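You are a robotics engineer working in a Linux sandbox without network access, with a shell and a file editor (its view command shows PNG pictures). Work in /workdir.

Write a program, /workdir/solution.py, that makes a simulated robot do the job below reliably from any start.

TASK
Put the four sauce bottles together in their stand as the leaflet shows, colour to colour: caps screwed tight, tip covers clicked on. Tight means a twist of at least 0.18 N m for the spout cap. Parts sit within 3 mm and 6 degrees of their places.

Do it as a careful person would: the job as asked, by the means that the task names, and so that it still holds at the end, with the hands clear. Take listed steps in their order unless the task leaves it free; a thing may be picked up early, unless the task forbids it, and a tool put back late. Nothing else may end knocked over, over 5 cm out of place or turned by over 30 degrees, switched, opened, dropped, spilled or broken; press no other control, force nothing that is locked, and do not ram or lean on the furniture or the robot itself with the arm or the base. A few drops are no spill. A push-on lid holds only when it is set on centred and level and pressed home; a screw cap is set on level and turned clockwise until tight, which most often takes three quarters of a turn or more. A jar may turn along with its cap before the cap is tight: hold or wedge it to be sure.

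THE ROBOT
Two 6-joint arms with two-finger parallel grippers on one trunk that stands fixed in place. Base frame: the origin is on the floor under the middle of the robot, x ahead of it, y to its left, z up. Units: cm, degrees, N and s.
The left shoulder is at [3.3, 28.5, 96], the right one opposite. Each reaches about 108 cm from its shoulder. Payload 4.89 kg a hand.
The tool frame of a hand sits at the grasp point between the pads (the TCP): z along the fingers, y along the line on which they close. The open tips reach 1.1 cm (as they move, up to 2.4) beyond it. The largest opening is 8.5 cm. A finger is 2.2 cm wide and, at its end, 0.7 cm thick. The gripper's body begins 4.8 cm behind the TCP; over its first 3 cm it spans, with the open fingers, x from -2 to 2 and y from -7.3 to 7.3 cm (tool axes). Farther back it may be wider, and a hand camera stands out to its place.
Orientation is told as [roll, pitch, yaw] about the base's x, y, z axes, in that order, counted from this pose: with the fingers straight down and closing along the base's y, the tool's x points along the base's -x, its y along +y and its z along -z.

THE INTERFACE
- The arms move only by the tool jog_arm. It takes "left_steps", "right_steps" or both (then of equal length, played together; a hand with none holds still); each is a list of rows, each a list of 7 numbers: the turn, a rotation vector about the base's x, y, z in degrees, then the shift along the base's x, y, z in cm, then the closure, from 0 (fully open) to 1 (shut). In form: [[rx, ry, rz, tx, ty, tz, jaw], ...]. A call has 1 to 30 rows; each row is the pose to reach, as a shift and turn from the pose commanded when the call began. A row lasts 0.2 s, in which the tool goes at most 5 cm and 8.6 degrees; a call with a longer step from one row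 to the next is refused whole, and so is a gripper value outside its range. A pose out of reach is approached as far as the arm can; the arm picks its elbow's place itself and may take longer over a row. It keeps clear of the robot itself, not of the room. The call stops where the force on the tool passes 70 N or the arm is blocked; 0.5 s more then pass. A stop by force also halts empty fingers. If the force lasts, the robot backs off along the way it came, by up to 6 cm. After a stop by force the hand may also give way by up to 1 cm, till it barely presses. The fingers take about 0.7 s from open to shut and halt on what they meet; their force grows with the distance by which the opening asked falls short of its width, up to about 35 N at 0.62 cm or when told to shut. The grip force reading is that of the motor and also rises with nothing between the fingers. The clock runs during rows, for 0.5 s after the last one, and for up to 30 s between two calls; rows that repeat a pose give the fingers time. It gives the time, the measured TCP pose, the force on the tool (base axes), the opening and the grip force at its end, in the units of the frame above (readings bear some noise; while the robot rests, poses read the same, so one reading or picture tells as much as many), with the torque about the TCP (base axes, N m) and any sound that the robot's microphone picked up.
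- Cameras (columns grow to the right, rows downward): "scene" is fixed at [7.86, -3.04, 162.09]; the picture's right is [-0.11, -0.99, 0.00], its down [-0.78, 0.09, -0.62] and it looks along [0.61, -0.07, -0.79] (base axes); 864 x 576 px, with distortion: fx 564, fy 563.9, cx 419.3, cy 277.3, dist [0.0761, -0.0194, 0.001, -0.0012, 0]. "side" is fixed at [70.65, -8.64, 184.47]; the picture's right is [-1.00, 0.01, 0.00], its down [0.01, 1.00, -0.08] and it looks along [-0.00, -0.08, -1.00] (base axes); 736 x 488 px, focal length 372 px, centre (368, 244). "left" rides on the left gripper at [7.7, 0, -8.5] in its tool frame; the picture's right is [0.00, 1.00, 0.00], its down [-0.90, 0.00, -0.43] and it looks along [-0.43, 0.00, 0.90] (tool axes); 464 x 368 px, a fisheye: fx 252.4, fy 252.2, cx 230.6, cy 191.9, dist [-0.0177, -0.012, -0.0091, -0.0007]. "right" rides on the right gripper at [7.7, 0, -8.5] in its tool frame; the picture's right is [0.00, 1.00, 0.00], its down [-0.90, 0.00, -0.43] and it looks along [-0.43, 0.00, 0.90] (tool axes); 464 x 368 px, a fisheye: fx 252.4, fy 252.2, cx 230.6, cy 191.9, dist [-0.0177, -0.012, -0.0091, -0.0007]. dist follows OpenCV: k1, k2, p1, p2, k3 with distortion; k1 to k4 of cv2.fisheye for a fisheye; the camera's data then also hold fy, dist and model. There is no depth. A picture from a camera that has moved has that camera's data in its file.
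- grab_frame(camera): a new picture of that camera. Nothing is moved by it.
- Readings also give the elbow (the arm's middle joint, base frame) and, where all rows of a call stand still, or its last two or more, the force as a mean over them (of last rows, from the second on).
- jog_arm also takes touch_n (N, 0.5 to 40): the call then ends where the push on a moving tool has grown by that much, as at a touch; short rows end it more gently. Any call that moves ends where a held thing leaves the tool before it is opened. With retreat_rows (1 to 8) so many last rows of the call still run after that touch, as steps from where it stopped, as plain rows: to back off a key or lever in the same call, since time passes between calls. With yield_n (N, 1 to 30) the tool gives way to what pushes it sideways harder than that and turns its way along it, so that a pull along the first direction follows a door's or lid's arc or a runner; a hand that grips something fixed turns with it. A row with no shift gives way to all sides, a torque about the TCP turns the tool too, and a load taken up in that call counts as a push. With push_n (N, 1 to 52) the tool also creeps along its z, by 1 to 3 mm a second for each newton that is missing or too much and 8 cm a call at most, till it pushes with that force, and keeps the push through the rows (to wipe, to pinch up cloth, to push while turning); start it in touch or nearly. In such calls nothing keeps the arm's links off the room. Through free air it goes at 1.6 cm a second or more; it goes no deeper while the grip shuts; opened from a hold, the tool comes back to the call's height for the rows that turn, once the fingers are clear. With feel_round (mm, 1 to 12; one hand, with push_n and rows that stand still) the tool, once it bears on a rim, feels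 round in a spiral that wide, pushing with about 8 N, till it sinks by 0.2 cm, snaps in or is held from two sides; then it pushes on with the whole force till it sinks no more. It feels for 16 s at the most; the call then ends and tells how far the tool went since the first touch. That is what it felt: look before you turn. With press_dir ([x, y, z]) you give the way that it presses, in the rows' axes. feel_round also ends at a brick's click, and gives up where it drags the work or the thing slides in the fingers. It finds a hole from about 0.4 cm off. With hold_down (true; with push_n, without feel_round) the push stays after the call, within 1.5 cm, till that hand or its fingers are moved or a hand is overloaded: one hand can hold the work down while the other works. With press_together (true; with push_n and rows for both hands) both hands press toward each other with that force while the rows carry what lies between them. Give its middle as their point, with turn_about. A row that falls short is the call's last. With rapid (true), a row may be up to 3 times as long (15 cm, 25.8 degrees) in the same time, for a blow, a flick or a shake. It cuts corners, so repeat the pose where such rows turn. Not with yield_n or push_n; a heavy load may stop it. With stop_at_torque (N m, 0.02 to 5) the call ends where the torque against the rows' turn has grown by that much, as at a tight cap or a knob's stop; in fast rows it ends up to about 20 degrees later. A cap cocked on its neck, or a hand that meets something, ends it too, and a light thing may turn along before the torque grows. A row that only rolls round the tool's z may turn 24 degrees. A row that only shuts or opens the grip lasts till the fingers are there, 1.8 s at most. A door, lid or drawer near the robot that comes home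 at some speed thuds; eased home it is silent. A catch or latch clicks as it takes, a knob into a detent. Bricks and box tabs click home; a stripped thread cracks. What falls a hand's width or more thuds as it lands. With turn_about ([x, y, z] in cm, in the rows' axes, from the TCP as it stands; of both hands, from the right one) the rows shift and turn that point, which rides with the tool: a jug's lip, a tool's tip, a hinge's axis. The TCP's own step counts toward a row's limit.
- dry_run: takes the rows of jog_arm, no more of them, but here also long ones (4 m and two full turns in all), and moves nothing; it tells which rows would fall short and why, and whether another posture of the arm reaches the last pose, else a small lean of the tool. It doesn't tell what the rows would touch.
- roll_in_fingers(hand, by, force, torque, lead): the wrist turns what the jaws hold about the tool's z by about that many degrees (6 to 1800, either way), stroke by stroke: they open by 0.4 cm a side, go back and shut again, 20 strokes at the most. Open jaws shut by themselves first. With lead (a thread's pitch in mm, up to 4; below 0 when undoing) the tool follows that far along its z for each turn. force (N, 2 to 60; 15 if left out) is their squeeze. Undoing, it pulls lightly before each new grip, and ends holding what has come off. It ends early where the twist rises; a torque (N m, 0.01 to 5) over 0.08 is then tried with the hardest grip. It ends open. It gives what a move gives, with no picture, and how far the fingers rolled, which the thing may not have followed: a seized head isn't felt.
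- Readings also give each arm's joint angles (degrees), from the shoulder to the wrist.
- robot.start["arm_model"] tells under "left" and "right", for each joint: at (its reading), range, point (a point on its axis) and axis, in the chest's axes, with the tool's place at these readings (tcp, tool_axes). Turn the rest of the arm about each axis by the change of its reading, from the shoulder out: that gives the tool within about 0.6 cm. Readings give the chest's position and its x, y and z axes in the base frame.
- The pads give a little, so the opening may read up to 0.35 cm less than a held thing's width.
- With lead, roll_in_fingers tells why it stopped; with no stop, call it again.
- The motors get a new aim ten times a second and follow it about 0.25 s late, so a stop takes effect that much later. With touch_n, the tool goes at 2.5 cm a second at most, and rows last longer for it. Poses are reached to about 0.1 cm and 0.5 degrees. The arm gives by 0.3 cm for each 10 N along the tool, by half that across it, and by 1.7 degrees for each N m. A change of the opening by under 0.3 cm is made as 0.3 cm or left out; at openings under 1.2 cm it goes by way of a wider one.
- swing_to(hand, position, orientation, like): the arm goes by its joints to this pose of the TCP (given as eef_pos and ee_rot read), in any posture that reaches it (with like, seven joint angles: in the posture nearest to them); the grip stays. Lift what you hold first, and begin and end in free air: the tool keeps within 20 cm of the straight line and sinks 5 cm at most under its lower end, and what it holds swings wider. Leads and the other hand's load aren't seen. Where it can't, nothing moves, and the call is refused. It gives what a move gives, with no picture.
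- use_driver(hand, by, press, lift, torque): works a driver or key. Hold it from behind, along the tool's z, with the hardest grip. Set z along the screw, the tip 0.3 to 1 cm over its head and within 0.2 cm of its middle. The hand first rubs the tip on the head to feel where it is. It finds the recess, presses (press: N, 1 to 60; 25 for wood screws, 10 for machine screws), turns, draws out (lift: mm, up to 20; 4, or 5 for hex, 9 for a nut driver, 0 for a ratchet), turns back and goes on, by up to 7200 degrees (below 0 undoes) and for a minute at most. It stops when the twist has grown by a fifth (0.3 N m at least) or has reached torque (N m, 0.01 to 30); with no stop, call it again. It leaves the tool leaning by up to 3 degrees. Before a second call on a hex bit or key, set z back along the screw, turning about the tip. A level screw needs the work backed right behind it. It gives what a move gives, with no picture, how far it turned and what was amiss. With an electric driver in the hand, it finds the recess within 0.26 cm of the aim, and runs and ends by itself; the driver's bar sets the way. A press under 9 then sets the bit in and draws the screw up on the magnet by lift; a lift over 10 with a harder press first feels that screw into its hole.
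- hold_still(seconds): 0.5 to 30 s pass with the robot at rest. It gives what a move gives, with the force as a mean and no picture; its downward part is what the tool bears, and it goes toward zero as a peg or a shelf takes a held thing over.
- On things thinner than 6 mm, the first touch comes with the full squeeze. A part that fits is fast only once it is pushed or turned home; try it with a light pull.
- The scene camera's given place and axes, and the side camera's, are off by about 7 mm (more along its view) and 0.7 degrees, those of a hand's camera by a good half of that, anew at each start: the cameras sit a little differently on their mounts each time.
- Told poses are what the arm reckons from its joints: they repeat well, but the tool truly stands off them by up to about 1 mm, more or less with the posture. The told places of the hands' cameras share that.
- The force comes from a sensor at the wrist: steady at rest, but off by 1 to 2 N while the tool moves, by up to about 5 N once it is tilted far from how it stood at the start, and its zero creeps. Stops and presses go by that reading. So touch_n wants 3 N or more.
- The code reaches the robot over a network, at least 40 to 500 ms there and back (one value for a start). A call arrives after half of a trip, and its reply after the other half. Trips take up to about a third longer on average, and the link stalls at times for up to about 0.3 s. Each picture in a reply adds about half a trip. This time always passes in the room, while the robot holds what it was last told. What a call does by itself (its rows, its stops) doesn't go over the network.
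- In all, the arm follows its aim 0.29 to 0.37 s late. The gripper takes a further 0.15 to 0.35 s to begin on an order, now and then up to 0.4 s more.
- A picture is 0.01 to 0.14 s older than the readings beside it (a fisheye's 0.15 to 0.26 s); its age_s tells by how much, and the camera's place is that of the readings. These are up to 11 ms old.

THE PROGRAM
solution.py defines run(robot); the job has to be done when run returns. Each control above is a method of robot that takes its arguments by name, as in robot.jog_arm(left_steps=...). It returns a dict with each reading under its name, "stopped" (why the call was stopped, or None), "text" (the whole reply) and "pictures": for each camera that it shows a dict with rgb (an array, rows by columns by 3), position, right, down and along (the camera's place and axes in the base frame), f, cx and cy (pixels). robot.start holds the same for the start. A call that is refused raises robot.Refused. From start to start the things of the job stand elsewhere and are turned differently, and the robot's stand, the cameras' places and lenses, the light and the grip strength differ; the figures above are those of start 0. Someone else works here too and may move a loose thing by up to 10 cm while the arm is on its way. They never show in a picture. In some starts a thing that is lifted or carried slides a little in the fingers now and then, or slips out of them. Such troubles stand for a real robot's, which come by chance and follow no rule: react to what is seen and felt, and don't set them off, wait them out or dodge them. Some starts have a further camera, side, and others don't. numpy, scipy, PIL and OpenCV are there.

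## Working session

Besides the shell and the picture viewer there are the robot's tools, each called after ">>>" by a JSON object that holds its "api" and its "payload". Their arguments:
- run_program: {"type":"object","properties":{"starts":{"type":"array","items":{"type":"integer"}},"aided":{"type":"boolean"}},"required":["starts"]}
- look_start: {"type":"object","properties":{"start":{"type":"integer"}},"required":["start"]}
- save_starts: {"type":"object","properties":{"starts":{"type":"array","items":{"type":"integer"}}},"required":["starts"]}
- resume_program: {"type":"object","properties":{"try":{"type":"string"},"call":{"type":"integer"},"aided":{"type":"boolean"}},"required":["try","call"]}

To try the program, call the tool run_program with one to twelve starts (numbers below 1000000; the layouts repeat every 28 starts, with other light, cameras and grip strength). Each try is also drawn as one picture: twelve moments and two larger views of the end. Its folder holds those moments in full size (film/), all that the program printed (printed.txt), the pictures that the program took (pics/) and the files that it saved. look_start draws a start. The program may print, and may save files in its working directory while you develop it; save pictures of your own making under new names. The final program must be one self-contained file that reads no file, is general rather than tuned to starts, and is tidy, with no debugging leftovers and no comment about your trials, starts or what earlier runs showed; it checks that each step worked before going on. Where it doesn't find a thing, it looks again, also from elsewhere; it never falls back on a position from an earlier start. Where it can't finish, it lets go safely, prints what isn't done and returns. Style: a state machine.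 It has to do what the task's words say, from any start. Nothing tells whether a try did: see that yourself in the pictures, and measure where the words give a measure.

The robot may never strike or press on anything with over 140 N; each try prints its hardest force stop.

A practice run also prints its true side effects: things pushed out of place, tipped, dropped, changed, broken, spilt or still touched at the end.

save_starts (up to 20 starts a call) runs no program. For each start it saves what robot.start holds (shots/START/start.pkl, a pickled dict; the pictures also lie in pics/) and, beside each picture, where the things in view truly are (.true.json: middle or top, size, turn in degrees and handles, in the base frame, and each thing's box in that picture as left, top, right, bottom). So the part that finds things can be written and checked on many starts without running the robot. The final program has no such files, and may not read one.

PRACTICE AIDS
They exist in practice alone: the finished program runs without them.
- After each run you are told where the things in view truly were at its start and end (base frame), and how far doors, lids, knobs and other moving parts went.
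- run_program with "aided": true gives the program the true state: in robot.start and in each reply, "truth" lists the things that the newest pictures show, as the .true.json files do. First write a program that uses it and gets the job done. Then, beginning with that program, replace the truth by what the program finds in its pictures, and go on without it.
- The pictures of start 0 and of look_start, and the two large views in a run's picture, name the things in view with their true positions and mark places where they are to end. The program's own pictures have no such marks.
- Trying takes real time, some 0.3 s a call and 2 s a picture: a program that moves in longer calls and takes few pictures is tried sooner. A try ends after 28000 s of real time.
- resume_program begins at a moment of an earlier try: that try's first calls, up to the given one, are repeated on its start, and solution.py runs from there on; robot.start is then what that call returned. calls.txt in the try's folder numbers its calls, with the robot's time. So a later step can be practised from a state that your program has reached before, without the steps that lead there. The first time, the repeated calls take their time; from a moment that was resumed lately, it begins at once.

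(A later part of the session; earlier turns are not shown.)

View /workdir/tmp/a.png

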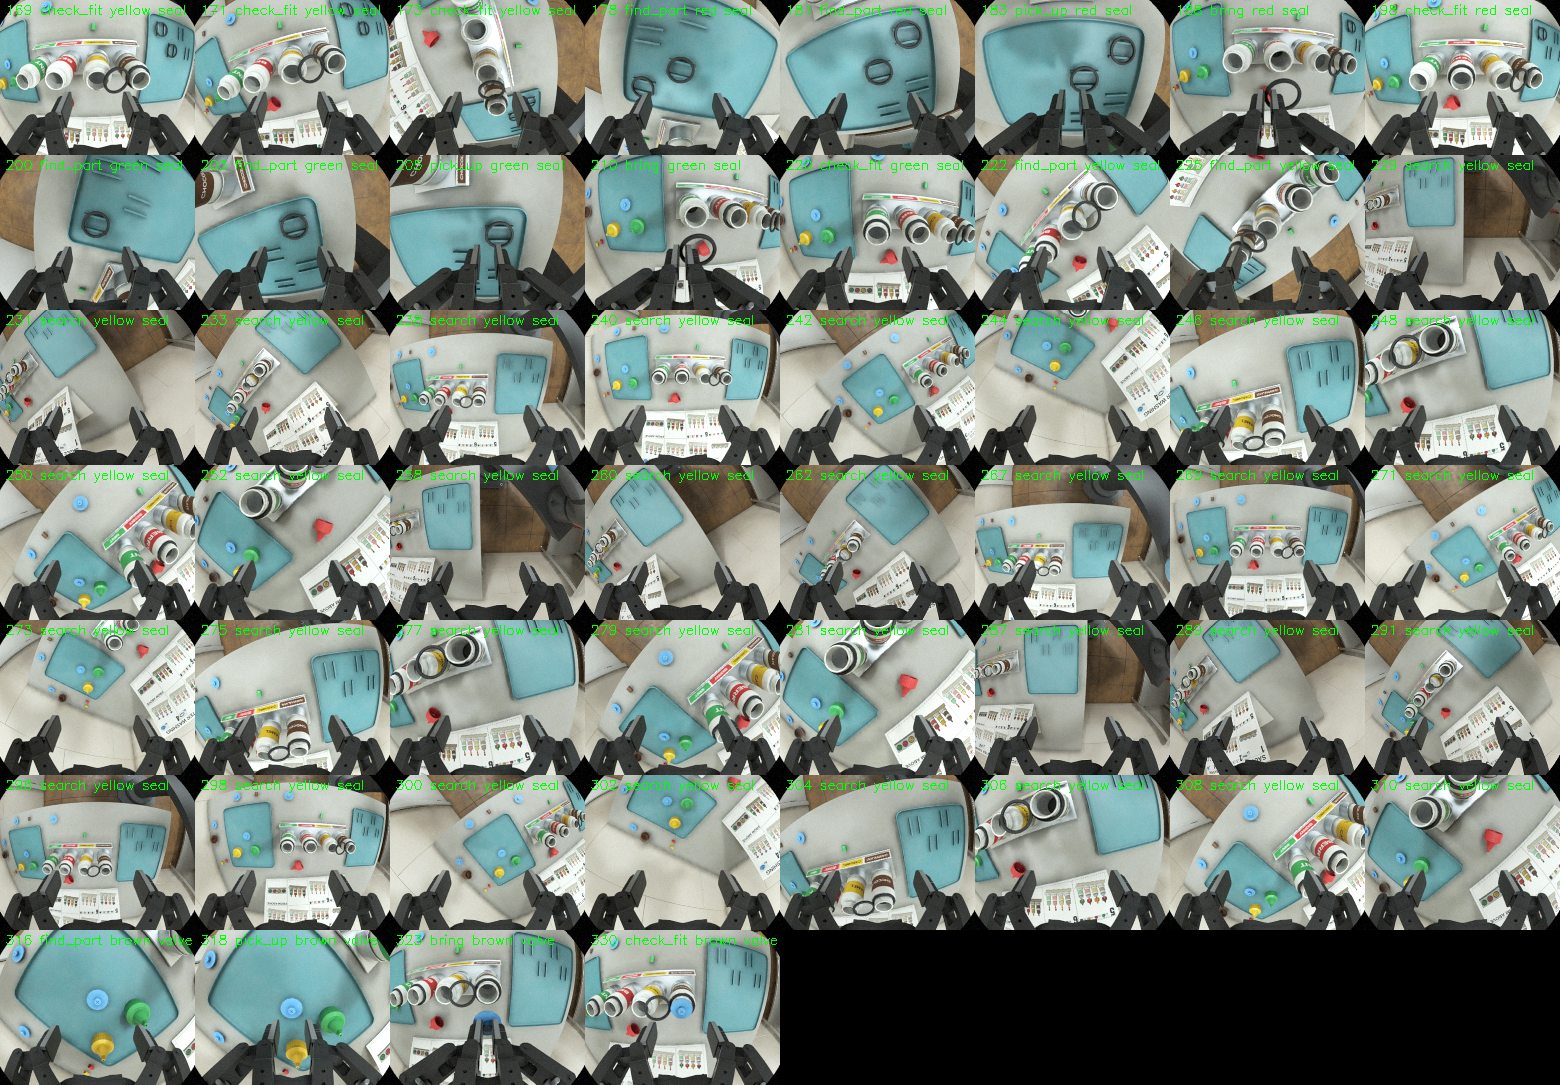

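```bash
cd /workdir/dev; ls; wc -l src/*; cat src/1_base* src/2_parts*
```

```text
__pycache__
ba.py
build.sh
crop.py
drops.py
ends.py
ev.py
full.py
harness.py
hk_seal.py
kin.py
lay.py
learnhand.py
m.py
mont.py
nud.sh
p.sh
pics.py
probe.py
py
sol.py
src
sub.py
t.sh
tr.py
use.sh
vis.py
z.py
   226 src/1_base.py
   251 src/2_parts.py
   189 src/3_vision.py
   221 src/4_survey.py
   357 src/5_fits.py
   300 src/6_arm.py
   294 src/7_plan.py
   536 src/8_job.py
  2374 total
"""Put four sauce bottles together in their stand, colour to colour.

The program is a state machine (class Job). It surveys the table with the hand cameras and then
works through the leaflet: bottles, neck seals, drip valves, spout caps, tightening, tip covers.
Each part is looked at right before it is taken, again in the hand, and once more in its place.

Units are cm, degrees, N and N m. Places are in the robot's base frame unless told otherwise.
"""
from collections import Counter, namedtuple
from contextlib import suppress
from functools import lru_cache, partial
from itertools import combinations, cycle, permutations, product
from math import acos, asin, atan2, cos, degrees, hypot, radians, sin, sqrt

import cv2
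import numpy as np
from scipy.ndimage import map_coordinates
from scipy.optimize import differential_evolution, least_squares, linear_sum_assignment
from scipy.spatial.transform import Rotation

HANDS = ("right", "left")
UP = np.array([0.0, 0.0, 1.0])
FLAT = np.array([1.0, 1.0, 0.0])


class Setback(Exception):
    """A step did not work; it may be tried again after a fresh look."""


# ---------------------------------------------------------------------------------- geometry

def norm(v):
    return np.linalg.norm(v, axis=-1)


def unit(v):
    v = np.asarray(v, float)
    return v / (norm(v)[..., None] + 1e-12)


def heading(azimuth):
    return np.array([cos(radians(azimuth)), sin(radians(azimuth)), 0.0])


def azimuth_of(v):
    return degrees(atan2(v[1], v[0]))


def angle_between(a, b):
    return degrees(acos(np.clip(unit(a) @ unit(b), -1, 1)))


def turn(vector):
    """The rotation matrix of a rotation vector in degrees."""
    return cv2.Rodrigues(np.radians(np.asarray(vector, float)))[0]


def turn_vector(matrix):
    return Rotation.from_matrix(matrix).as_rotvec(degrees=True)


def swing(a, b):
    """The shortest rotation vector that takes direction a to direction b."""
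    return unit(np.cross(a, b)) * angle_between(a, b)


def across(axis):
    """Two unit vectors at right angles to an axis and to each other."""
    first = unit(np.cross(axis, UP if abs(axis[2]) < 0.9 else [1.0, 0.0, 0.0]))
    return first, np.cross(axis, first)


def at_height(point, z):
    return np.array([point[0], point[1], z], float)


def grid(*ranges):
    """All points of a lattice, one per row."""
    return np.stack(np.meshgrid(*ranges, indexing="ij"), -1).reshape(-1, len(ranges))


def span(half, step):
    return np.arange(-round(half / step), round(half / step) + 1) * step


def box_distance(offset, half):
    """The signed distance to a box, of points given from its middle along its axes."""
    excess = np.abs(offset) - half
    return norm(np.maximum(excess, 0)) + np.minimum(excess.max(-1), 0)


class Frame:
    """An origin with two level axes, u and v."""

    def __init__(self, origin, yaw):
        self.origin, self.yaw = np.asarray(origin, float), yaw
        self.u, self.v = heading(yaw), heading(yaw + 90)
        self.axes = np.array([self.u, self.v, UP])

    def point(self, local):
        return self.origin + np.asarray(local, float) @ self.axes

    def local(self, points):
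        return (points - self.origin) @ self.axes.T


# --------------------------------------------------------------------------------- the robot

FINGERS_DOWN = np.diag([-1.0, 1.0, -1.0])
FULL_OPENING = 8.53
PAD_HALF_WIDTH = 1.1
ARM_BASE = {"right": np.array([6.0, -42.0, 96.0]), "left": np.array([6.0, 42.0, 96.0])}
UPPER_ARM, FOREARM, WRIST_SIDE, WRIST_STEP, WRIST_TO_TCP = 42.5, 39.2, 13.4, 10.0, 24.2
JOINT_RANGE = np.array([[-165, 165], [-90, 107], [14, 159], [-61, 268], [20, 160], [-171, 171]])
CAMERA_PLACE = np.array([7.7, 0.0, -8.5])
CAMERA_AXES = Rotation.from_matrix(np.array([[0, 1, 0], [-0.902, 0, -0.4316], [-0.4316, 0, 0.902]]).T).as_matrix()
HAND_BODY = [(0, 0, z, 4.1) for z in (-13, -16, -19, -22, -25, -27)] + [
    (0, 0, -9, 2.2), (2.6, 0, -11.3, 1.3), (5.2, 0, -11.5, 1.0), (8.1, 0, -10, 1.9), (-4.3, 0.7, -9.7, 1.8),
    (-4.3, -0.7, -9.7, 1.8), (-4.2, 0, -11.3, 2.0)]
TRUNK_RADIUS = 7.0

Posture = namedtuple("Posture", "joints balls")


class Pose(namedtuple("Pose", "position rotation")):
    def shifted(self, offset):
        return Pose(self.position + offset, self.rotation)

    def turned(self, vector, about):
        return Pose(about + turn(vector) @ (self.position - about), turn(vector) @ self.rotation)

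    def gap(self, other):
        """The distance and the angle to another pose."""
        return norm(other.position - self.position), norm(turn_vector(other.rotation @ self.rotation.T))

    @property
    def lean(self):
        return angle_between(self.rotation[:, 2], -UP)

    @property
    def eye(self):
        return self.position + self.rotation @ CAMERA_PLACE


def aim(yaw, lean=0.0, toward=0.0):
    """A tool orientation: fingers down and turned by yaw, then leant toward an azimuth."""
    return turn(np.cross(heading(toward), UP) * lean) @ turn(UP * yaw) @ FINGERS_DOWN


def plumb(rotation):
    """The nearest tool orientation with the fingers straight down."""
    return turn(swing(rotation[:, 2], -UP)) @ rotation


def reach_of_tips(opening):
    """How far the finger tips stand beyond the TCP at an opening."""
    return sqrt(5.75 ** 2 - (opening / 2 - 0.55) ** 2) - 3.3


def posture(hand, position, rotation, nearest=False):
    """The joint angles of a pose and balls that fill the arm; out of reach that is None, or the nearest posture."""
    side = 1 if hand == "right" else -1
    base, forward = ARM_BASE[hand], rotation[:, 2]
    wrist = position - WRIST_TO_TCP * forward - base
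    radius = hypot(wrist[0], wrist[1])
    if radius < 25 and not nearest:
        return None
    pan = atan2(wrist[1], wrist[0]) - side * asin(WRIST_SIDE / radius)
    out, lateral = np.array([cos(pan), sin(pan), 0]), np.array([-sin(pan), cos(pan), 0])
    pitch = atan2(-(forward @ out), -forward[2])
    step = cos(pitch) * out - sin(pitch) * UP
    inner = wrist - WRIST_STEP * step
    ahead, above = inner @ out, inner[2]
    bend = (ahead ** 2 + above ** 2 - UPPER_ARM ** 2 - FOREARM ** 2) / (2 * UPPER_ARM * FOREARM)
    elbow = acos(max(-1.0, min(bend, 1.0)))
    if nearest:
        elbow = max(elbow, radians(JOINT_RANGE[2, 0]))
    lift = atan2(ahead, above) - atan2(FOREARM * sin(elbow), UPPER_ARM + FOREARM * cos(elbow))
    joints = np.degrees([side * pan, lift, elbow, lift + elbow - pitch, acos(side * forward @ lateral),
                         atan2(side * step @ rotation[:, 1], -step @ rotation[:, 0])])
    if nearest:
        joints = np.clip(joints, *(JOINT_RANGE + [0.01, -0.01]).T)
    elif (joints < JOINT_RANGE[:, 0]).any() or (joints > JOINT_RANGE[:, 1]).any():
        return None
    end = ahead * out + above * UP
    knee = UPPER_ARM * (sin(lift) * out + cos(lift) * UP)
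    centres = [wrist - 5 * step, inner, inner - 3 * step, (inner + end) / 2, end - 3 * side * lateral,
               end, end + (knee - end) / 6, end + (knee - end) / 3]
    upper = [15 * side * lateral + knee * share for share in (0, 0.25, 0.5, 0.75, 1)]
    return Posture(joints, np.c_[base + np.array(centres + upper), [4.8] * len(centres) + [7.0] * len(upper)])


def pose_of(hand, joints):
    """The pose that joint angles give."""
    side = 1 if hand == "right" else -1
    lift, elbow, fold, tilt, roll = np.radians(joints[1:])
    out, lateral, pitch = heading(side * joints[0]), heading(side * joints[0] + 90), lift + elbow - fold
    step = cos(pitch) * out - sin(pitch) * UP
    forward = side * cos(tilt) * lateral - sin(tilt) * (sin(pitch) * out + cos(pitch) * UP)
    x_axis = -cos(roll) * step - side * sin(roll) * np.cross(forward, step)
    wrist = sum(length * (sin(angle) * out + cos(angle) * UP) for length, angle in ((UPPER_ARM, lift),
                                                                                  (FOREARM, lift + elbow)))
    wrist += ARM_BASE[hand] + side * WRIST_SIDE * lateral + WRIST_STEP * step
    return Pose(wrist + WRIST_TO_TCP * forward, np.array([x_axis, np.cross(forward, x_axis), forward]).T)


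@lru_cache(maxsize=64)
def hand_balls(opening):
    """Balls (x, y, z, radius) in the tool frame that outline the hand at an opening."""
    inner, tip = opening / 2, reach_of_tips(opening)
    finger = [(x, inner + y, tip - back, 0.0) for x in (-PAD_HALF_WIDTH, 0, PAD_HALF_WIDTH)
              for y, back in ((0, 0), (0.7, 0), (0, 1.2), (1.3, 0.65), (0, 2.4), (1.3, 1.8), (1.3, 3))]
    for x in (-0.8, 0.8):
        finger += [(x, inner + 1.0, tip - 4.9, 1.0), (x, (inner + 2.3) / 2, tip / 2 - 6.5, 1.1)]
        for share in (0, 0.33, 0.67, 1):
            finger.append((x * 0.8, (1 - share) * (inner + 2.45) + share * 6.3,
                           (1 - share) * (tip - 5.1) - share * 8.4, 0.8))
    finger += [(0, 1.2, -6.5, 1.8), (0, 3.2, -8.7, 1.8)]
    return np.array(finger + [(x, -y, z, r) for x, y, z, r in finger] + HAND_BODY)


def placed(balls, position, rotation):
    """Balls of the tool frame in the base frame."""
    return np.c_[position + balls[:, :3] @ rotation.T, balls[:, 3]]


# --------------------------------------------------------------------------------- the parts

class Shape:
    """A solid of revolution, given by its outline as (radius, height) corners."""

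    STEP, BORDER = 0.04, 1.0

    def __init__(self, outline):
        self.outline = np.array(outline, float)
        self.radius, self.height = self.outline.max(0)
        self.size = hypot(self.radius, self.height / 2)
        radii = np.arange(0, self.radius + self.BORDER, self.STEP)
        heights = np.arange(-self.BORDER, self.height + self.BORDER, self.STEP)
        closed = self.outline
        if closed[0, 0] == 0:
            closed = np.vstack([closed[1:-1], closed[-2:0:-1] * [-1, 1]])
        closed = closed.astype(np.float32)
        self.field = np.array([[-cv2.pointPolygonTest(closed, (r, h), True) for h in heights] for r in radii])
        self.limit = np.array([[0, -self.BORDER], [radii[-1], heights[-1]]])

    def distance(self, radius, height):
        """The signed distance to the surface."""
        r, h = np.minimum(radius, self.limit[1, 0]), np.clip(height, *self.limit[:, 1])
        inside = map_coordinates(self.field, [r / self.STEP, (h + self.BORDER) / self.STEP], order=1, mode="nearest")
        return inside + np.hypot(radius - r, height - h)


BOTTLE_RADIUS, BOTTLE_HEIGHT, SHOULDER, NECK_RADIUS, MOUTH_RADIUS = 2.5, 13.0, 11.2, 1.7, 1.45
LABEL_BAND = (5.7, 9.7)
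SEAL_RADIUS, SEAL_CORD, SEAL_OFFSET = 2.05, 0.25, 1.88  # the last: from its middle to that of a grip on its cord
SHAPES = {
    "bottle": Shape([(0, 0), (BOTTLE_RADIUS, 0), (BOTTLE_RADIUS, SHOULDER), (NECK_RADIUS, SHOULDER),
                     (NECK_RADIUS, BOTTLE_HEIGHT), (0, BOTTLE_HEIGHT)]),
    "seal": Shape([(SEAL_RADIUS + SEAL_CORD * cos(a), SEAL_CORD + SEAL_CORD * sin(a))
                   for a in np.radians(np.arange(0, 360, 45))]),
    "valve": Shape([(0, 0), (1.42, 0), (1.42, 0.6), (1.75, 0.6), (1.75, 0.85), (0.6, 0.85), (0.6, 1.7),
                    (0.33, 1.95), (0, 1.95)]),
    "cap": Shape([(0, 0), (2.21, 0), (2.21, 2.2), (1.6, 2.74), (1.22, 2.74), (0.57, 4.6), (0.33, 4.6), (0.33, 5.4),
                  (0, 5.5)]),
    "cover": Shape([(0, 0), (0.66, 0), (0.66, 1.48), (0.47, 1.8), (0, 1.8)]),
}
SHAPES["head"] = Shape([(0, 0), (SEAL_RADIUS + 0.1, 0), (SEAL_RADIUS + SEAL_CORD, SEAL_CORD),
                        *(SHAPES["cap"].outline[1:] + [0, 2 * SEAL_CORD])])  # a cap with the seal under it
SAUCES = ("brown", "yellow", "red", "green")
SEATS = {"bottle": 0.0, "seal": 11.2, "valve": 12.35, "cap": 11.7, "cover": 16.3}  # bases over the cup's floor

TABLE_TOP, TABLE_DEPTH = 72.0, 76.0
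TRAY_FLOOR, TRAY_RIM, RIB_TOP, RIB_HALF = 72.6, 73.5, 73.4, (1.4, 2.8)
RIM_INSET, RIM_HALF_WIDTH = 0.35, 0.5
STAND_HALF, CUP_FLOOR, CUP_RIM, CUP_RADIUS = (14.4, 5.0), 73.0, 76.8, 2.9
CUPS = np.array([[u, 0.7, 0.0] for u in (-10.65, -3.55, 3.55, 10.65)])
STAND_LABELS = np.array([[u, -4.16, 2.2] for u in (-10.59, -3.53, 3.53, 10.59)])
LABEL_HALF, LABEL_LEAN = (3.28, 1.0), 18.0
LEAFLET_WIDTH, LEAFLET_LENGTH, LEAFLET_LEAN, LEAFLET_FOOT = 42.0, 30.0, 25.0, 20.0


def colour_of(kind, sauce):
    return {"seal": "black", "valve": "blue"}.get(kind, sauce)


class Part:
    """A part with its middle and its axis, which points up once the part is in its place."""

    def __init__(self, kind, colour, middle, axis=UP):
        self.kind, self.colour, self.shape = kind, colour, SHAPES[kind]
        self.middle, self.axis = np.array(middle, float), unit(axis)

    def __str__(self):
        return f"{self.colour} {self.kind}"

    def moved(self, middle, axis=None):
        return Part(self.kind, self.colour, middle, self.axis if axis is None else axis)

    def carried(self, position, rotation):
        """The part that is given in a tool's frame, in the base frame."""
        return self.moved(position + rotation @ self.middle, rotation @ self.axis)

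    def relative_to(self, position, rotation):
        return self.moved(rotation.T @ (self.middle - position), rotation.T @ self.axis)

    def point(self, height):
        """The point on the axis at a height over the part's own base."""
        return self.middle + self.axis * (height - self.shape.height / 2)

    @property
    def top(self):
        return self.point(self.shape.height)

    @property
    def tilt(self):
        return angle_between(self.axis, UP)

    @property
    def lowest(self):
        radii, heights = self.shape.outline.T
        slope = sqrt(max(0.0, 1 - self.axis[2] ** 2))
        return self.point(0)[2] + (heights * self.axis[2] - radii * slope).min()

    def resting_on(self, floor):
        return self.moved(self.middle + UP * (floor - self.lowest))

    def distance(self, points):
        offset = points - self.point(0)
        height = offset @ self.axis
        return self.shape.distance(np.sqrt(np.maximum((offset ** 2).sum(-1) - height ** 2, 0)), height)

    def miss(self, origin, rays):
        """By how much each ray passes the part's coloured surface; below zero where it meets it."""
        if self.kind == "bottle":
            return self.miss_label(origin, rays)
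        along = (rays @ (self.middle - origin))[:, None]
        for count, half in ((21, self.shape.size), (9, self.shape.size / 10)):
            along = along + np.linspace(-half, half, count)
            distance = self.distance(origin + along[..., None] * rays[:, None])
            along = np.take_along_axis(along, distance.argmin(1)[:, None], 1)
        return distance.min(1)

    def miss_label(self, origin, rays):
        offset, rise = origin - self.point(np.mean(LABEL_BAND)), rays @ self.axis
        sideways = rays - rise[:, None] * self.axis
        slope = norm(sideways) + 1e-9
        nearest = -(sideways @ offset) / slope ** 2
        radius = norm(offset - (offset @ self.axis) * self.axis + nearest[:, None] * sideways)
        entry = nearest - np.sqrt(np.maximum(BOTTLE_RADIUS ** 2 - radius ** 2, 0.05)) / slope
        beyond = (np.abs(offset @ self.axis + entry * rise) - np.ptp(LABEL_BAND) / 2) * slope
        return np.maximum(radius - BOTTLE_RADIUS + 0.07, beyond)

    def circles(self, rings, count):
        """Points on circles round the axis, each circle given as (radius, height)."""
        first, second = across(self.axis)
        angles = np.linspace(0, 2 * np.pi, count, endpoint=False)[:, None]
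        return np.array([self.point(h) + r * (first * np.cos(angles) + second * np.sin(angles)) for r, h in rings])

    def balls(self):
        """Points on the outline, as balls without a radius."""
        rings = [(r, h) for r, h in self.shape.outline if r > 0]
        if self.kind == "bottle":
            rings += [(self.shape.radius, h) for h in (2.5, 5, 7.5)]
        return np.pad(self.circles(rings, 8).reshape(-1, 3), ((0, 0), (0, 1)))


class Room:
    """What is known of the table and of the things on it."""

    def __init__(self):
        self.table = None
        self.table_width = None
        self.stand = None
        self.order = None
        self.leaflet = None
        self.trays = []
        self.ribs = []
        self.loose = []
        self.fitted = {}
        self.failed_grasps = []

    @property
    def parts(self):
        return self.loose + list(self.fitted.values())

    def cup(self, colour):
        return at_height(self.stand.point(CUPS[self.order.index(colour)]), CUP_FLOOR)

    def seat(self, kind, sauce):
        """A part as it sits once it is fitted."""
        bottle = self.fitted.get(("bottle", sauce))
        foot = at_height(bottle.middle, CUP_FLOOR) if bottle else self.cup(sauce)
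        return Part(kind, colour_of(kind, sauce), foot + UP * (SEATS[kind] + SHAPES[kind].height / 2))

    def over_cup(self, part, sauce, within=1.5):
        return bool(norm((part.middle - self.cup(sauce)) * FLAT) < within)

    def stack(self, sauce):
        return [part for (_, name), part in self.fitted.items() if name == sauce]

    def move_stand(self, stand):
        """Take over a new place of the stand; what stands in it has gone along if it has really moved."""
        if self.stand and norm(stand.point(CUPS) - self.stand.point(CUPS)).max() > 0.25:
            for part in self.fitted.values():
                part.middle = stand.point(self.stand.local(part.middle))
        self.stand = stand

    def move_stack(self, sauce, point):
        for part in self.stack(sauce):
            part.middle = at_height(point, part.middle[2])

    def floor_under(self, points):
        on_tray = sum((np.abs(frame.local(points)[..., :2]) < half).all(-1) for frame, half in self.trays)
        on_stand = (np.abs(self.stand.local(points)[..., :2]) < STAND_HALF).all(-1)
        return TABLE_TOP + np.maximum((TRAY_FLOOR - TABLE_TOP) * (on_tray > 0), (CUP_FLOOR - TABLE_TOP) * on_stand)

    def inside_table(self, points):
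        """How far points lie inside the table's outline."""
        half = np.array([self.table_width, TABLE_DEPTH]) / 2
        return -box_distance(self.table.local(points)[..., :2] - half, half)

    def to_walls(self, points):
        local = self.table.local(points)
        return np.minimum(self.table_width - local[..., 0], TABLE_DEPTH - local[..., 1])

    def to_leaflet(self, points):
        u, v, z = np.moveaxis(self.leaflet.local(points), -1, 0)
        lean = radians(LEAFLET_LEAN)
        excess = np.stack([np.abs(u) - LEAFLET_WIDTH / 2, np.maximum(z * sin(lean) - v * cos(lean), v - LEAFLET_FOOT),
                           z - LEAFLET_LENGTH * cos(lean)], -1)
        return norm(np.maximum(excess, 0)) + np.minimum(excess.max(-1), 0)

    def to_stand(self, points):
        """The distance to the stand's plate, its strip of labels and its cups."""
        local = self.stand.local(points)
        to_axes = norm(local[..., None, :2] - CUPS[:, :2]).min(-1)
        return np.min([box_distance(local, [*STAND_HALF, CUP_FLOOR - TABLE_TOP]),
                       box_distance(local - [0, STAND_LABELS[0, 1], 0], [STAND_HALF[0], 0.55, 3.3]),
                       box_distance(np.stack([to_axes, local[..., 2]], -1), [CUP_RADIUS, CUP_RIM - TABLE_TOP])], 0)

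    def to_ground(self, points):
        """The distance to the table top, the trays and their ribs."""
        height = points[..., 2]
        nearest = height - TABLE_TOP
        for frame, half in self.trays:
            outside = box_distance(frame.local(points)[..., :2], half)
            for beside, top in ((outside, TRAY_FLOOR), (np.abs(outside + RIM_INSET) - RIM_HALF_WIDTH, TRAY_RIM)):
                over = height - top
                nearest = np.minimum(nearest, np.hypot(np.maximum(beside, 0), np.maximum(over, 0))
                                     + np.minimum(np.maximum(beside, over), 0))
        for frame in self.ribs:
            nearest = np.minimum(nearest, box_distance(frame.local(points), [*RIB_HALF, RIB_TOP - TABLE_TOP - 0.1]))
        return nearest

    def to_steps(self, points):
        """The level distance to the edges of the table and the stand, the trays' rims and the ribs."""
        nearest = [self.inside_table(points), np.abs(box_distance(self.stand.local(points)[..., :2], STAND_HALF))]
        nearest += [np.abs(box_distance(frame.local(points)[..., :2], half) + RIM_INSET) - RIM_HALF_WIDTH
                    for frame, half in self.trays]
        nearest += [box_distance(frame.local(points)[..., :2], RIB_HALF) for frame in self.ribs]
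        return np.min(nearest, 0)

    def to_things(self, points, skip=()):
        """The distance to walls, leaflet, stand and parts, less a margin for what is known only roughly."""
        nearest = np.minimum(np.minimum(self.to_walls(points), self.to_leaflet(points)) - 0.4, self.to_stand(points))
        for part in self.parts:
            near = norm(points - part.middle) < part.shape.size + 8
            if part not in skip and near.any():
                nearest[near] = np.minimum(nearest[near], part.distance(points[near]))
        return nearest

    def hides(self, eye, point, skip=()):
        """Whether the leaflet, the stand or a bottle with its parts is in the line of sight to a point."""
        small = [part for part in self.loose if part.kind != "bottle"]
        line = np.linspace(eye, point + unit(eye - point), 80)
        return bool((np.minimum(self.to_things(line, [*skip, *small]), 9)[self.to_walls(line) > 1] < 0.3).any())
```

```bash
cd /workdir/dev; cat src/3_vision* src/4_survey*
```

```text
# ------------------------------------------------------------------------------------ vision

# Straight stretches of the fully open gripper's outline (tool frame, the side y > 0), and how
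# many points are taken along each.
GRIPPER_EDGES = (
    ((0.99, 4.33, 0.83), (1.01, 4.90, 0.86), 3), ((-1.06, 4.26, 1.03), (0.94, 4.25, 1.03), 5),
    ((-1.09, 4.26, -2.58), (-1.11, 4.26, 0.72), 7), ((0.75, 5.52, -0.95), (0.86, 5.50, -2.64), 4),
    ((0.80, 6.09, -3.25), (0.87, 6.52, -3.49), 3), ((1.24, 7.28, -4.47), (1.23, 7.10, -6.00), 6),
    ((1.21, 0.71, -4.98), (1.22, 1.26, -4.99), 4), ((1.15, 1.55, -5.17), (1.09, 1.56, -5.35), 2),
)
HUES = {"red": (-20, 10), "brown": (10, 35), "yellow": (35, 70), "green": (100, 162), "teal": (162, 200),
        "blue": (200, 235)}
WIDEST_VIEW = 56.0

Blob = namedtuple("Blob", "ray solid_angle border wholeness")


def sample(image, pixels):
    return map_coordinates(image, [pixels[..., 1], pixels[..., 0]], order=1, mode="nearest")


def morph(mask, operation, size):
    return cv2.morphologyEx(mask.astype(np.uint8), operation, np.ones((size, size), np.uint8)) > 0


def borders(mask):
    return [line[:, 0] for line in cv2.findContours(mask.astype(np.uint8), cv2.RETR_EXTERNAL, cv2.CHAIN_APPROX_NONE)[0]]


def steepest(layers, spots, outward, reach):
    """Near each spot, along its outward direction: the place of the steepest edge, and that edge's step."""
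    steps = span(reach, 0.25)
    profile = np.dstack([sample(layer, spots[:, None] + steps[:, None] * outward[:, None]) for layer in layers])
    rise, steps = profile[:, 6:] - profile[:, :-6], steps[3:-3]
    rise = norm(rise) if len(layers) > 1 else rise[..., 0]
    weight = np.maximum(rise - rise.max(1, keepdims=True) / 2, 0) * (np.abs(steps - steps[rise.argmax(1), None]) < 2)
    return spots + outward * (weight @ steps / (weight.sum(1) + 1e-9))[:, None], rise.max(1)


def told_axes(picture):
    return Rotation.from_matrix(np.array([picture["right"], picture["down"], picture["along"]]).T).as_matrix()


class Lens:
    """The fisheye of a hand camera, and how it truly sits on its mount."""

    def __init__(self, picture):
        self.focal = np.array([picture["f"], picture.get("fy", picture["f"])])
        self.centre = np.array([picture["cx"], picture["cy"]])
        self.bend = picture["dist"]
        self.size = np.array(picture["rgb"].shape[1::-1])
        self.offset = np.zeros(3)  # from the told place to CAMERA_PLACE, in the camera's axes
        self.mount = np.zeros(6)  # from there to the true place and axes
        self.white = np.ones(3, np.float32)
        pixels = np.dstack(np.meshgrid(*map(np.arange, self.size)))
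        self.field = self.rays(pixels)[..., 2] > cos(radians(WIDEST_VIEW))
        self.field[[0, -1]] = self.field[:, [0, -1]] = False

    def stretch(self, angle):
        return angle * (1 + sum(k * angle ** (2 * n + 2) for n, k in enumerate(self.bend)))

    def rays(self, pixels):
        offset, angles = (pixels - self.centre) / self.focal, np.linspace(0, 1.35, 400)
        angle = np.interp(norm(offset), self.stretch(angles), angles)[..., None]
        return np.concatenate([unit(offset) * np.sin(angle), np.cos(angle)], -1)

    def project(self, points):
        """Pixels of points in the camera's own frame."""
        radius = norm(points[..., :2]) + 1e-9
        angle = np.minimum(np.arctan2(radius, points[..., 2]), 1.35)
        return self.centre + self.focal * points[..., :2] * (self.stretch(angle) / radius)[..., None]

    def project_tool(self, points, mount=None):
        """Pixels of points in the tool frame."""
        mount = self.mount if mount is None else mount
        return self.project(((points - CAMERA_PLACE) @ CAMERA_AXES - mount[:3]) @ turn(mount[3:]))

    def calibrate(self, pictures, poses):
        """Find the mount from the open gripper's outline, and the colour cast from grey things."""
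        self.offset = np.mean([(pose.eye - p["position"]) @ told_axes(p) for p, pose in zip(pictures, poses)], 0)
        pixels = np.concatenate([p["rgb"][20:230:3, 60:400:3].reshape(-1, 3) for p in pictures]).astype(float)
        brightest = pixels.max(1)
        grey = pixels[(pixels.min(1) > 0.78 * brightest) & (brightest > 80) & (brightest < 240)]
        self.white = np.median(grey / grey.mean(1, keepdims=True), 0).astype(np.float32)

        image = np.max([p["rgb"].mean(-1) for p in pictures], 0)
        points, ways = [], []
        for (start, end, count), side in product(GRIPPER_EDGES, (1, -1)):
            start, end = np.multiply(start, [1, side, 1]), np.multiply(end, [1, side, 1])
            points += [start + (end - start) * (n + 0.5) / count for n in range(count)]
            ways += [(end - start) * side] * count
        points = np.array(points)
        tangents = unit(self.project_tool(points + 1e-3 * np.array(ways)) - self.project_tool(points))
        outward = tangents[:, ::-1] * [1, -1]

        def contrast(mount):
            spots = self.project_tool(points, mount)
            return (sample(image, spots + 3 * outward) - sample(image, spots - 3 * outward)).mean()

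        mount = max(grid(span(1, 0.1), span(1, 0.1), span(1.2, 0.3), [0], [0], [0]), key=contrast)
        for reach in (6, 4, 3):
            edges, steps = steepest([image], self.project_tool(points, mount), outward, reach)
            clear = (steps > 12) & (edges[:, 1] < self.size[1] - 4)

            def errors(trial):
                return np.r_[((self.project_tool(points, trial) - edges) * outward).sum(1)[clear], trial[3:] * 0.8]

            mount = least_squares(errors, mount, loss="soft_l1", f_scale=0.4).x
        self.mount = mount

    def gripper_mask(self, opening):
        """The pixels that the hand's own fingers and palm cover."""
        inner, tip = opening / 2, reach_of_tips(opening)
        pad = grid([-1.1, 0, 1.1], [inner, inner + 0.7], [tip - 0.1, tip - 2, tip - 4])
        backing = grid([-1.0, 1.0], [inner + 0.7, inner + 1.35], [tip - 0.6, tip - 2, tip - 4])
        links = np.vstack([grid([-1.9, 1.9], [inner + 0.2, inner + 1.5, inner + 3.2], [tip - 4.1]),
                           grid([-1.9, 1.9], [1.0, 4.0, 7.2], [-8.0])])
        palm = grid([-1.5, 1.5], [-3.2, -1.6, 0], [-4.8, -7.5])
        mask = np.zeros(self.size[::-1], np.uint8)
        for corners, side in product((pad, backing, links, palm), (1, -1)):
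            hull = cv2.convexHull(self.project_tool(corners * [1, side, 1]).round().astype(np.int32))
            cv2.fillConvexPoly(mask, hull, 1)
        return morph(mask, cv2.MORPH_DILATE, 3)


class View:
    """A hand camera's picture, with its pixels sorted by colour."""

    def __init__(self, picture, lens, opening):
        self.lens = lens
        self.origin = picture["position"] + told_axes(picture) @ (lens.offset + lens.mount[:3])
        self.axes = told_axes(picture) @ turn(lens.mount[3:])
        self.open = lens.field & ~lens.gripper_mask(opening)
        self.rgb = cv2.GaussianBlur(picture["rgb"].astype(np.float32), (0, 0), 0.6) / lens.white
        hue, saturation, value = cv2.split(cv2.cvtColor(self.rgb, cv2.COLOR_RGB2HSV))
        hue = (hue + 30) % 360 - 30
        self.layers = np.sqrt(np.moveaxis(self.rgb, -1, 0))
        self.light = np.log(self.rgb[..., 1:].mean(-1) + 12)
        self.chroma = saturation * value / 100
        self.tints, self.colours, self.known_blobs = {}, {}, {}
        for name, (low, high) in HUES.items():
            self.tints[name] = (hue >= low) & (hue < high) & self.open & (saturation > 0.11)
            tinted = self.tints[name] & (saturation > 0.16) & (self.chroma > 0.04)
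            strong = morph(tinted & (saturation > 0.3) & (self.chroma > 0.09), cv2.MORPH_OPEN, 2)
            self.colours[name] = morph(strong, cv2.MORPH_DILATE, 5) & tinted

    def project(self, points):
        return self.lens.project((points - self.origin) @ self.axes)

    def rays(self, pixels):
        return self.lens.rays(pixels) @ self.axes.T

    def under(self, mask, pixels):
        pixels = np.clip(pixels.round().astype(int), 0, self.lens.size - 1)
        return mask[pixels[..., 1], pixels[..., 0]]

    def shows(self, points, colour=None):
        """Whether points lie in the open part of the picture, and on a colour if one is given."""
        return self.under(self.colours[colour] if colour else self.open, self.project(points))

    def scale(self, point):
        """Centimetres per pixel at a point."""
        return norm(point - self.origin) / self.lens.focal[0]

    def on_level(self, rays, z):
        return self.origin + rays * ((z - self.origin[2]) / np.minimum(rays[..., 2], -0.05))[..., None]

    def blobs(self, colour):
        if colour not in self.known_blobs:
            mask = morph(morph(self.colours[colour], cv2.MORPH_CLOSE, 3), cv2.MORPH_OPEN, 3)
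            self.known_blobs[colour] = [self.blob(border) for border in borders(mask)]
        return self.known_blobs[colour]

    def blob(self, border, reach=3):
        """The blob whose border runs along the steepest edges close to a closed line of pixels."""
        free = self.under(self.open, border[:, None] + grid([-1, 0, 1], [-1, 0, 1])).all(1)
        outward = unit(np.roll(border, -2, 0) - np.roll(border, 2, 0))[:, ::-1] * [-1, 1]
        border = steepest(self.layers, border + 0.3 * outward, outward, reach)[0]
        moments = cv2.moments(border.astype(np.float32))
        middle = np.array([moments["m10"], moments["m01"]]) / max(moments["m00"], 1e-6)
        return Blob(self.rays(middle), moments["m00"] / self.lens.focal.prod(), self.rays(border[free]), free.mean())

    def silhouette(self, part):
        """The pixels that a part would cover."""
        mask = np.zeros(self.open.shape, np.uint8)
        circles = self.project(part.circles(part.shape.outline, 24)).round().astype(np.int32)
        for pair in zip(circles, circles[1:]):
            cv2.fillConvexPoly(mask, cv2.convexHull(np.vstack(pair)), 1)
        return mask


# ------------------------------------------------------------- finding things by their edges

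def edge(start, end, step, count=24):
    """A pattern of point pairs along a line: the first of each is brighter and lies a step off it."""
    points = np.linspace(start, end, count)
    return np.array([points + step, points - step])


def ring(bright, dark, count=32):
    """A pattern of point pairs on two circles."""
    ways = np.array([heading(360 * n / count) for n in range(count)])
    return np.array([ways * bright, ways * dark])


def contrast(views, pairs, layer="light", limit=9.0):
    """The mean step between the paired points of patterns (..., 2, count, 3)."""
    total = seen = 0
    for view in views:
        pixels = view.project(pairs)
        shown = view.under(view.open, pixels).all(-2)
        values = sample(getattr(view, layer), pixels)
        total = total + (np.clip(values[..., 0, :] - values[..., 1, :], -limit, limit) * shown).sum(-1)
        seen = seen + shown.sum(-1)
    return total / np.maximum(seen, 0.6 * pairs.shape[-2])


def search(pattern, score, frame, ranges, rounds=2):
    """The frame, shifted and turned within ranges of (half, step) for u, v and yaw, where a pattern scores best."""
    halves, steps = np.array(ranges, float).T
    best = np.zeros(3)
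    for _ in range(rounds + 1):
        trials = best + grid(*map(span, halves, steps))
        shape = (-1,) + (1,) * (pattern.ndim - 1)
        flat = (pattern[..., 0] + 1j * pattern[..., 1]) * np.exp(1j * np.radians(trials[:, 2])).reshape(shape)
        flat += (trials[:, 0] + 1j * trials[:, 1]).reshape(shape)
        scores = score(frame.point(np.stack(np.broadcast_arrays(flat.real, flat.imag, pattern[..., 2]), -1)))
        best = trials[scores.argmax()]
        halves, steps = np.minimum(halves, steps), steps / 3
    return Frame(frame.point([*best[:2], 0]), frame.yaw + best[2]), scores.max()


FIXED = (0, 1)
LABEL_UPWARD = np.array([0, sin(radians(LABEL_LEAN)), cos(radians(LABEL_LEAN))])
LABEL_SPOTS = STAND_LABELS[:, None] + np.array([[u, 0, 0] + LABEL_UPWARD * w
                                                 for u in np.linspace(-2.8, 2.8, 5) for w in (-0.6, 0.6)])


def label_cover(views, spots):
    """For the spots (..., 4, count, 3) of the stand's labels: how well each colour covers each label."""
    cover = []
    for colour in SAUCES:
        shares = [view.under(view.tints[colour], view.project(spots)).mean(-1) for view in views]
        cover.append(np.sort(shares, 0)[-2:].mean(0))
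    return np.stack(cover, -1)


def find_stand(views, order=None):
    """The stand's frame and the order of its colours, from the row of labels; None if it is not in view."""
    orders = np.array([[SAUCES.index(name) for name in order]] if order else list(permutations(range(4))))
    pitch, guesses = STAND_LABELS[1, 0] - STAND_LABELS[0, 0], []
    for view in views:
        spots = [(colour, view.on_level(blob.ray, TABLE_TOP + STAND_LABELS[0, 2]))
                 for colour in SAUCES for blob in view.blobs(colour)]
        for (first, a), (second, b) in combinations(spots, 2):
            if first != second and abs(norm(a - b) - pitch) < 1.0:
                yaw = azimuth_of(b - a if np.cross(b - a, a)[2] > 0 else a - b)
                between = Frame(at_height((a + b) / 2, TABLE_TOP), yaw)
                guesses += [Frame(between.point([n * pitch, -STAND_LABELS[0, 1], 0]), yaw) for n in (-1, 0, 1)]
    if not guesses:
        return None

    def score(spots):
        return label_cover(views, spots)[..., range(4), orders].mean(-1).max(-1)

    guess = guesses[score(np.array([frame.point(LABEL_SPOTS) for frame in guesses])).argmax()]
    stand = search(LABEL_SPOTS, score, guess, [(0.9, 0.3), (0.9, 0.3), (4, 2)], rounds=0)[0]
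    cover = label_cover(views, stand.point(LABEL_SPOTS))[range(4), orders]
    best = cover.sum(1).argmax()
    if (np.sort(cover[best])[:2] < (0 if order else 0.35, 0.55)).any():
        return None
    return refine_stand(views, stand), [SAUCES[n] for n in orders[best]]


def refine_stand(views, stand):
    """The stand's frame, to a fraction of a pixel, from the borders of its labels."""
    gap = 1.3 * min(view.scale(stand.origin) for view in views)
    borders = []
    for label, side in product(STAND_LABELS, (1, -1)):
        long_side = label + side * LABEL_HALF[1] * LABEL_UPWARD + [[-2.8, 0, 0], [2.8, 0, 0]]
        short_side = label + [side * LABEL_HALF[0], 0, 0] + np.outer((-0.5, 0.5), LABEL_UPWARD)
        borders += [edge(*long_side, -side * gap * unit([0, 1, 0.4]), 5), edge(*short_side, [-side * gap, 0, 0], 3)]
    return search(np.concatenate(borders, 1), lambda pairs: contrast(views, pairs, "chroma"), stand,
                  [(3.0, 0.15), (0.6, 0.15), (1.5, 0.75)])[0]


def find_table(views, stand):
    """The table's frame, at its front left corner, and its width up to the wall."""
    def score(pairs):
        return contrast(views, pairs, limit=0.5)

    front = search(edge([-35, 0, 0], [35, 0, 0], [0, 0.5, 0]), score, Frame(stand.point([0, -22, 0]), stand.yaw),
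                   [FIXED, (14, 0.5), (30, 1.0)], rounds=1)[0]
    table = search(edge([0, 2, 0], [0, 45, 0], [0.5, 0, 0]), score, Frame(front.point([-44, 0, 0]), front.yaw),
                   [(16, 0.4), FIXED, FIXED], rounds=1)[0]
    seam = np.concatenate([edge([side, 1, 0], [side, 60, 0], [side, 0, 0], 60) for side in (0.6, -0.6)], 1)
    wall = search(seam, lambda pairs: contrast(views, pairs, limit=0.1), Frame(table.point([97, 0, 0]), table.yaw),
                  [(7, 0.25), FIXED, FIXED], rounds=1)[0]
    return table, table.local(wall.origin)[0]


def find_leaflet(views, table, width):
    """The frame at the middle of the leaflet's lower edge."""
    def score(pairs):
        return contrast(views, pairs, limit=0.25)

    half, upward = LEAFLET_WIDTH / 2, np.array([0, sin(radians(LEAFLET_LEAN)), cos(radians(LEAFLET_LEAN))])
    foot = edge([-15, 0, 0], [15, 0, 0], [0, 0.35, 0], 20)
    sides = [edge([side * half, 0, 0] + upward, [side * half, 0, 0] + 10 * upward, [-side * 0.35, 0, 0], 8)
             for side in (1, -1)]
    leaflet = Frame(table.point([width / 2 - 4, 47, 0]), table.yaw)
    leaflet = search(foot, score, leaflet, [FIXED, (11, 0.35), (21, 1.5)], rounds=1)[0]
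    return search(np.concatenate([foot] + sides, 1), score, leaflet, [(16, 0.35), FIXED, FIXED], rounds=1)[0]


MAP_STEP = 0.2


def table_map(room, z):
    """A lattice of points over the table, as rows and columns."""
    columns, rows = np.meshgrid(np.arange(0, room.table_width, MAP_STEP), np.arange(0, TABLE_DEPTH, MAP_STEP))
    return room.table.point(np.dstack([columns, rows, np.full_like(rows, z - TABLE_TOP)]))


def find_trays(views, room):
    spots = table_map(room, TRAY_RIM)
    teal = sum(view.shows(spots, "teal").astype(int) for view in views)
    seen = sum(view.shows(spots).astype(int) for view in views)
    mask = morph(teal > 0.5 * seen, cv2.MORPH_OPEN, 5).astype(np.uint8)
    trays = []
    for contour in cv2.findContours(mask, cv2.RETR_EXTERNAL, cv2.CHAIN_APPROX_SIMPLE)[0]:
        middle, size, yaw = cv2.minAreaRect(contour)
        if min(size) * MAP_STEP > 12:
            frame = Frame(room.table.point([*np.multiply(middle, MAP_STEP), 0]), room.table.yaw + yaw)
            trays.append((frame, np.multiply(size, MAP_STEP / 2)))
    return trays


def ring_map(view, spots, bright, dark):
    """For each spot of a lattice: how much brighter than a dark circle the bright circles are, all round."""
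    pixels = view.project(spots)
    light, reach = sample(view.light, pixels), round(max(*bright, dark) / MAP_STEP) + 1
    steps = []
    for radius in bright:
        for sector in np.split(ring(radius, dark, 36), 6, axis=1):
            kernel = np.zeros((2 * reach + 1, 2 * reach + 1), np.float32)
            for circle, sign in zip((sector[..., :2] / MAP_STEP).round().astype(int) + reach, (1, -1)):
                np.add.at(kernel, tuple(circle.T), sign / len(circle))
            steps.append(cv2.filter2D(light, -1, kernel))
    shown = morph(view.under(view.open, pixels), cv2.MORPH_ERODE, 2 * reach - 3)
    return np.sort(steps, 0)[1] * shown


def peaks(scores, spots, least, apart):
    """The spots with the highest scores, best first."""
    found, scores = [], scores.copy()
    while scores.max() > least and len(found) < 25:
        found.append(spots[np.unravel_index(scores.argmax(), scores.shape)])
        scores[norm(spots - found[-1]) < apart] = 0
    return found


def find_seals(views, room):
    """Dark rings that lie on the ribs, the trays or the table."""
    found = []
    for floor in (RIB_TOP, TABLE_TOP + 0.3):
        spots = table_map(room, floor + SEAL_CORD)
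        scores = np.sort([ring_map(view, spots, (1.2, 2.9), SEAL_RADIUS) for view in views], 0)[-2:].mean(0)
        for spot in peaks(scores * (room.to_stand(spots) > 1.5), spots, 0.17, 3.5):
            if all(norm(spot - seal.middle) > 3.5 for seal in found):
                found.append(Part("seal", "black", spot))
    return found


def bottle_wall(view, foot, heights):
    """Pixels of the side of a standing bottle that faces a camera, a row for each height; None if not in view."""
    facing = unit((view.origin - foot) * FLAT)
    rim = np.array([foot + BOTTLE_RADIUS * facing @ turn(UP * angle) for angle in span(56, 14)])
    pixels = view.project(np.array([rim + UP * height for height in heights]))
    steep = angle_between(view.origin - foot - UP * LABEL_BAND[1], UP) < 10
    return None if steep or not view.under(view.open, pixels).all() else pixels


def label_evidence(views, foot):
    """How much darker than its body the label of a bottle that stands here is, and how well each colour covers it."""
    steps, covers = [], [np.zeros(4)]
    for view in views:
        pixels = bottle_wall(view, foot, (LABEL_BAND[0] + 0.8, LABEL_BAND[1] - 0.8, 3.0, 4.2, 11.0))
        if pixels is not None:
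            pale = np.log(sample(view.rgb.min(-1), pixels) + 12).mean(1)
            steps.append(np.clip(min(pale[2:4].mean(), pale[4]) - pale[:2].mean(), 0, 0.4))
            covers.append([view.under(view.colours[colour], pixels[:2]).mean() for colour in SAUCES])
    return sum(steps) / max(len(steps), 2), np.sort(covers, 0)[-2:].mean(0)


def find_bottles(views, room):
    """Bottles that stand outside the stand: a dark mouth in a white ring, with a label below."""
    feet = table_map(room, TABLE_TOP)
    feet[..., 2] = room.floor_under(feet)
    rings = np.array([ring_map(view, feet + UP * BOTTLE_HEIGHT, (NECK_RADIUS,), 1.15) for view in views])
    scores = rings.clip(0, 0.3).sum(0) / np.maximum((rings != 0).sum(0), 2.5) * (room.to_stand(feet) > 2)
    likely = []
    for foot in peaks(scores, feet, 0.04, 2.5):
        step, cover = label_evidence(views, foot)
        likely.append((scores[norm(feet - foot) == 0][0] * step * 10 * (cover + 0.1), foot))
    if not likely:
        return []
    fitness = np.array([fitness for fitness, _ in likely])
    return [Part("bottle", SAUCES[colour], likely[n][1] + UP * BOTTLE_HEIGHT / 2)
            for n, colour in zip(*linear_sum_assignment(np.sqrt(fitness), maximize=True)) if fitness[n, colour] > 0.02]
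```

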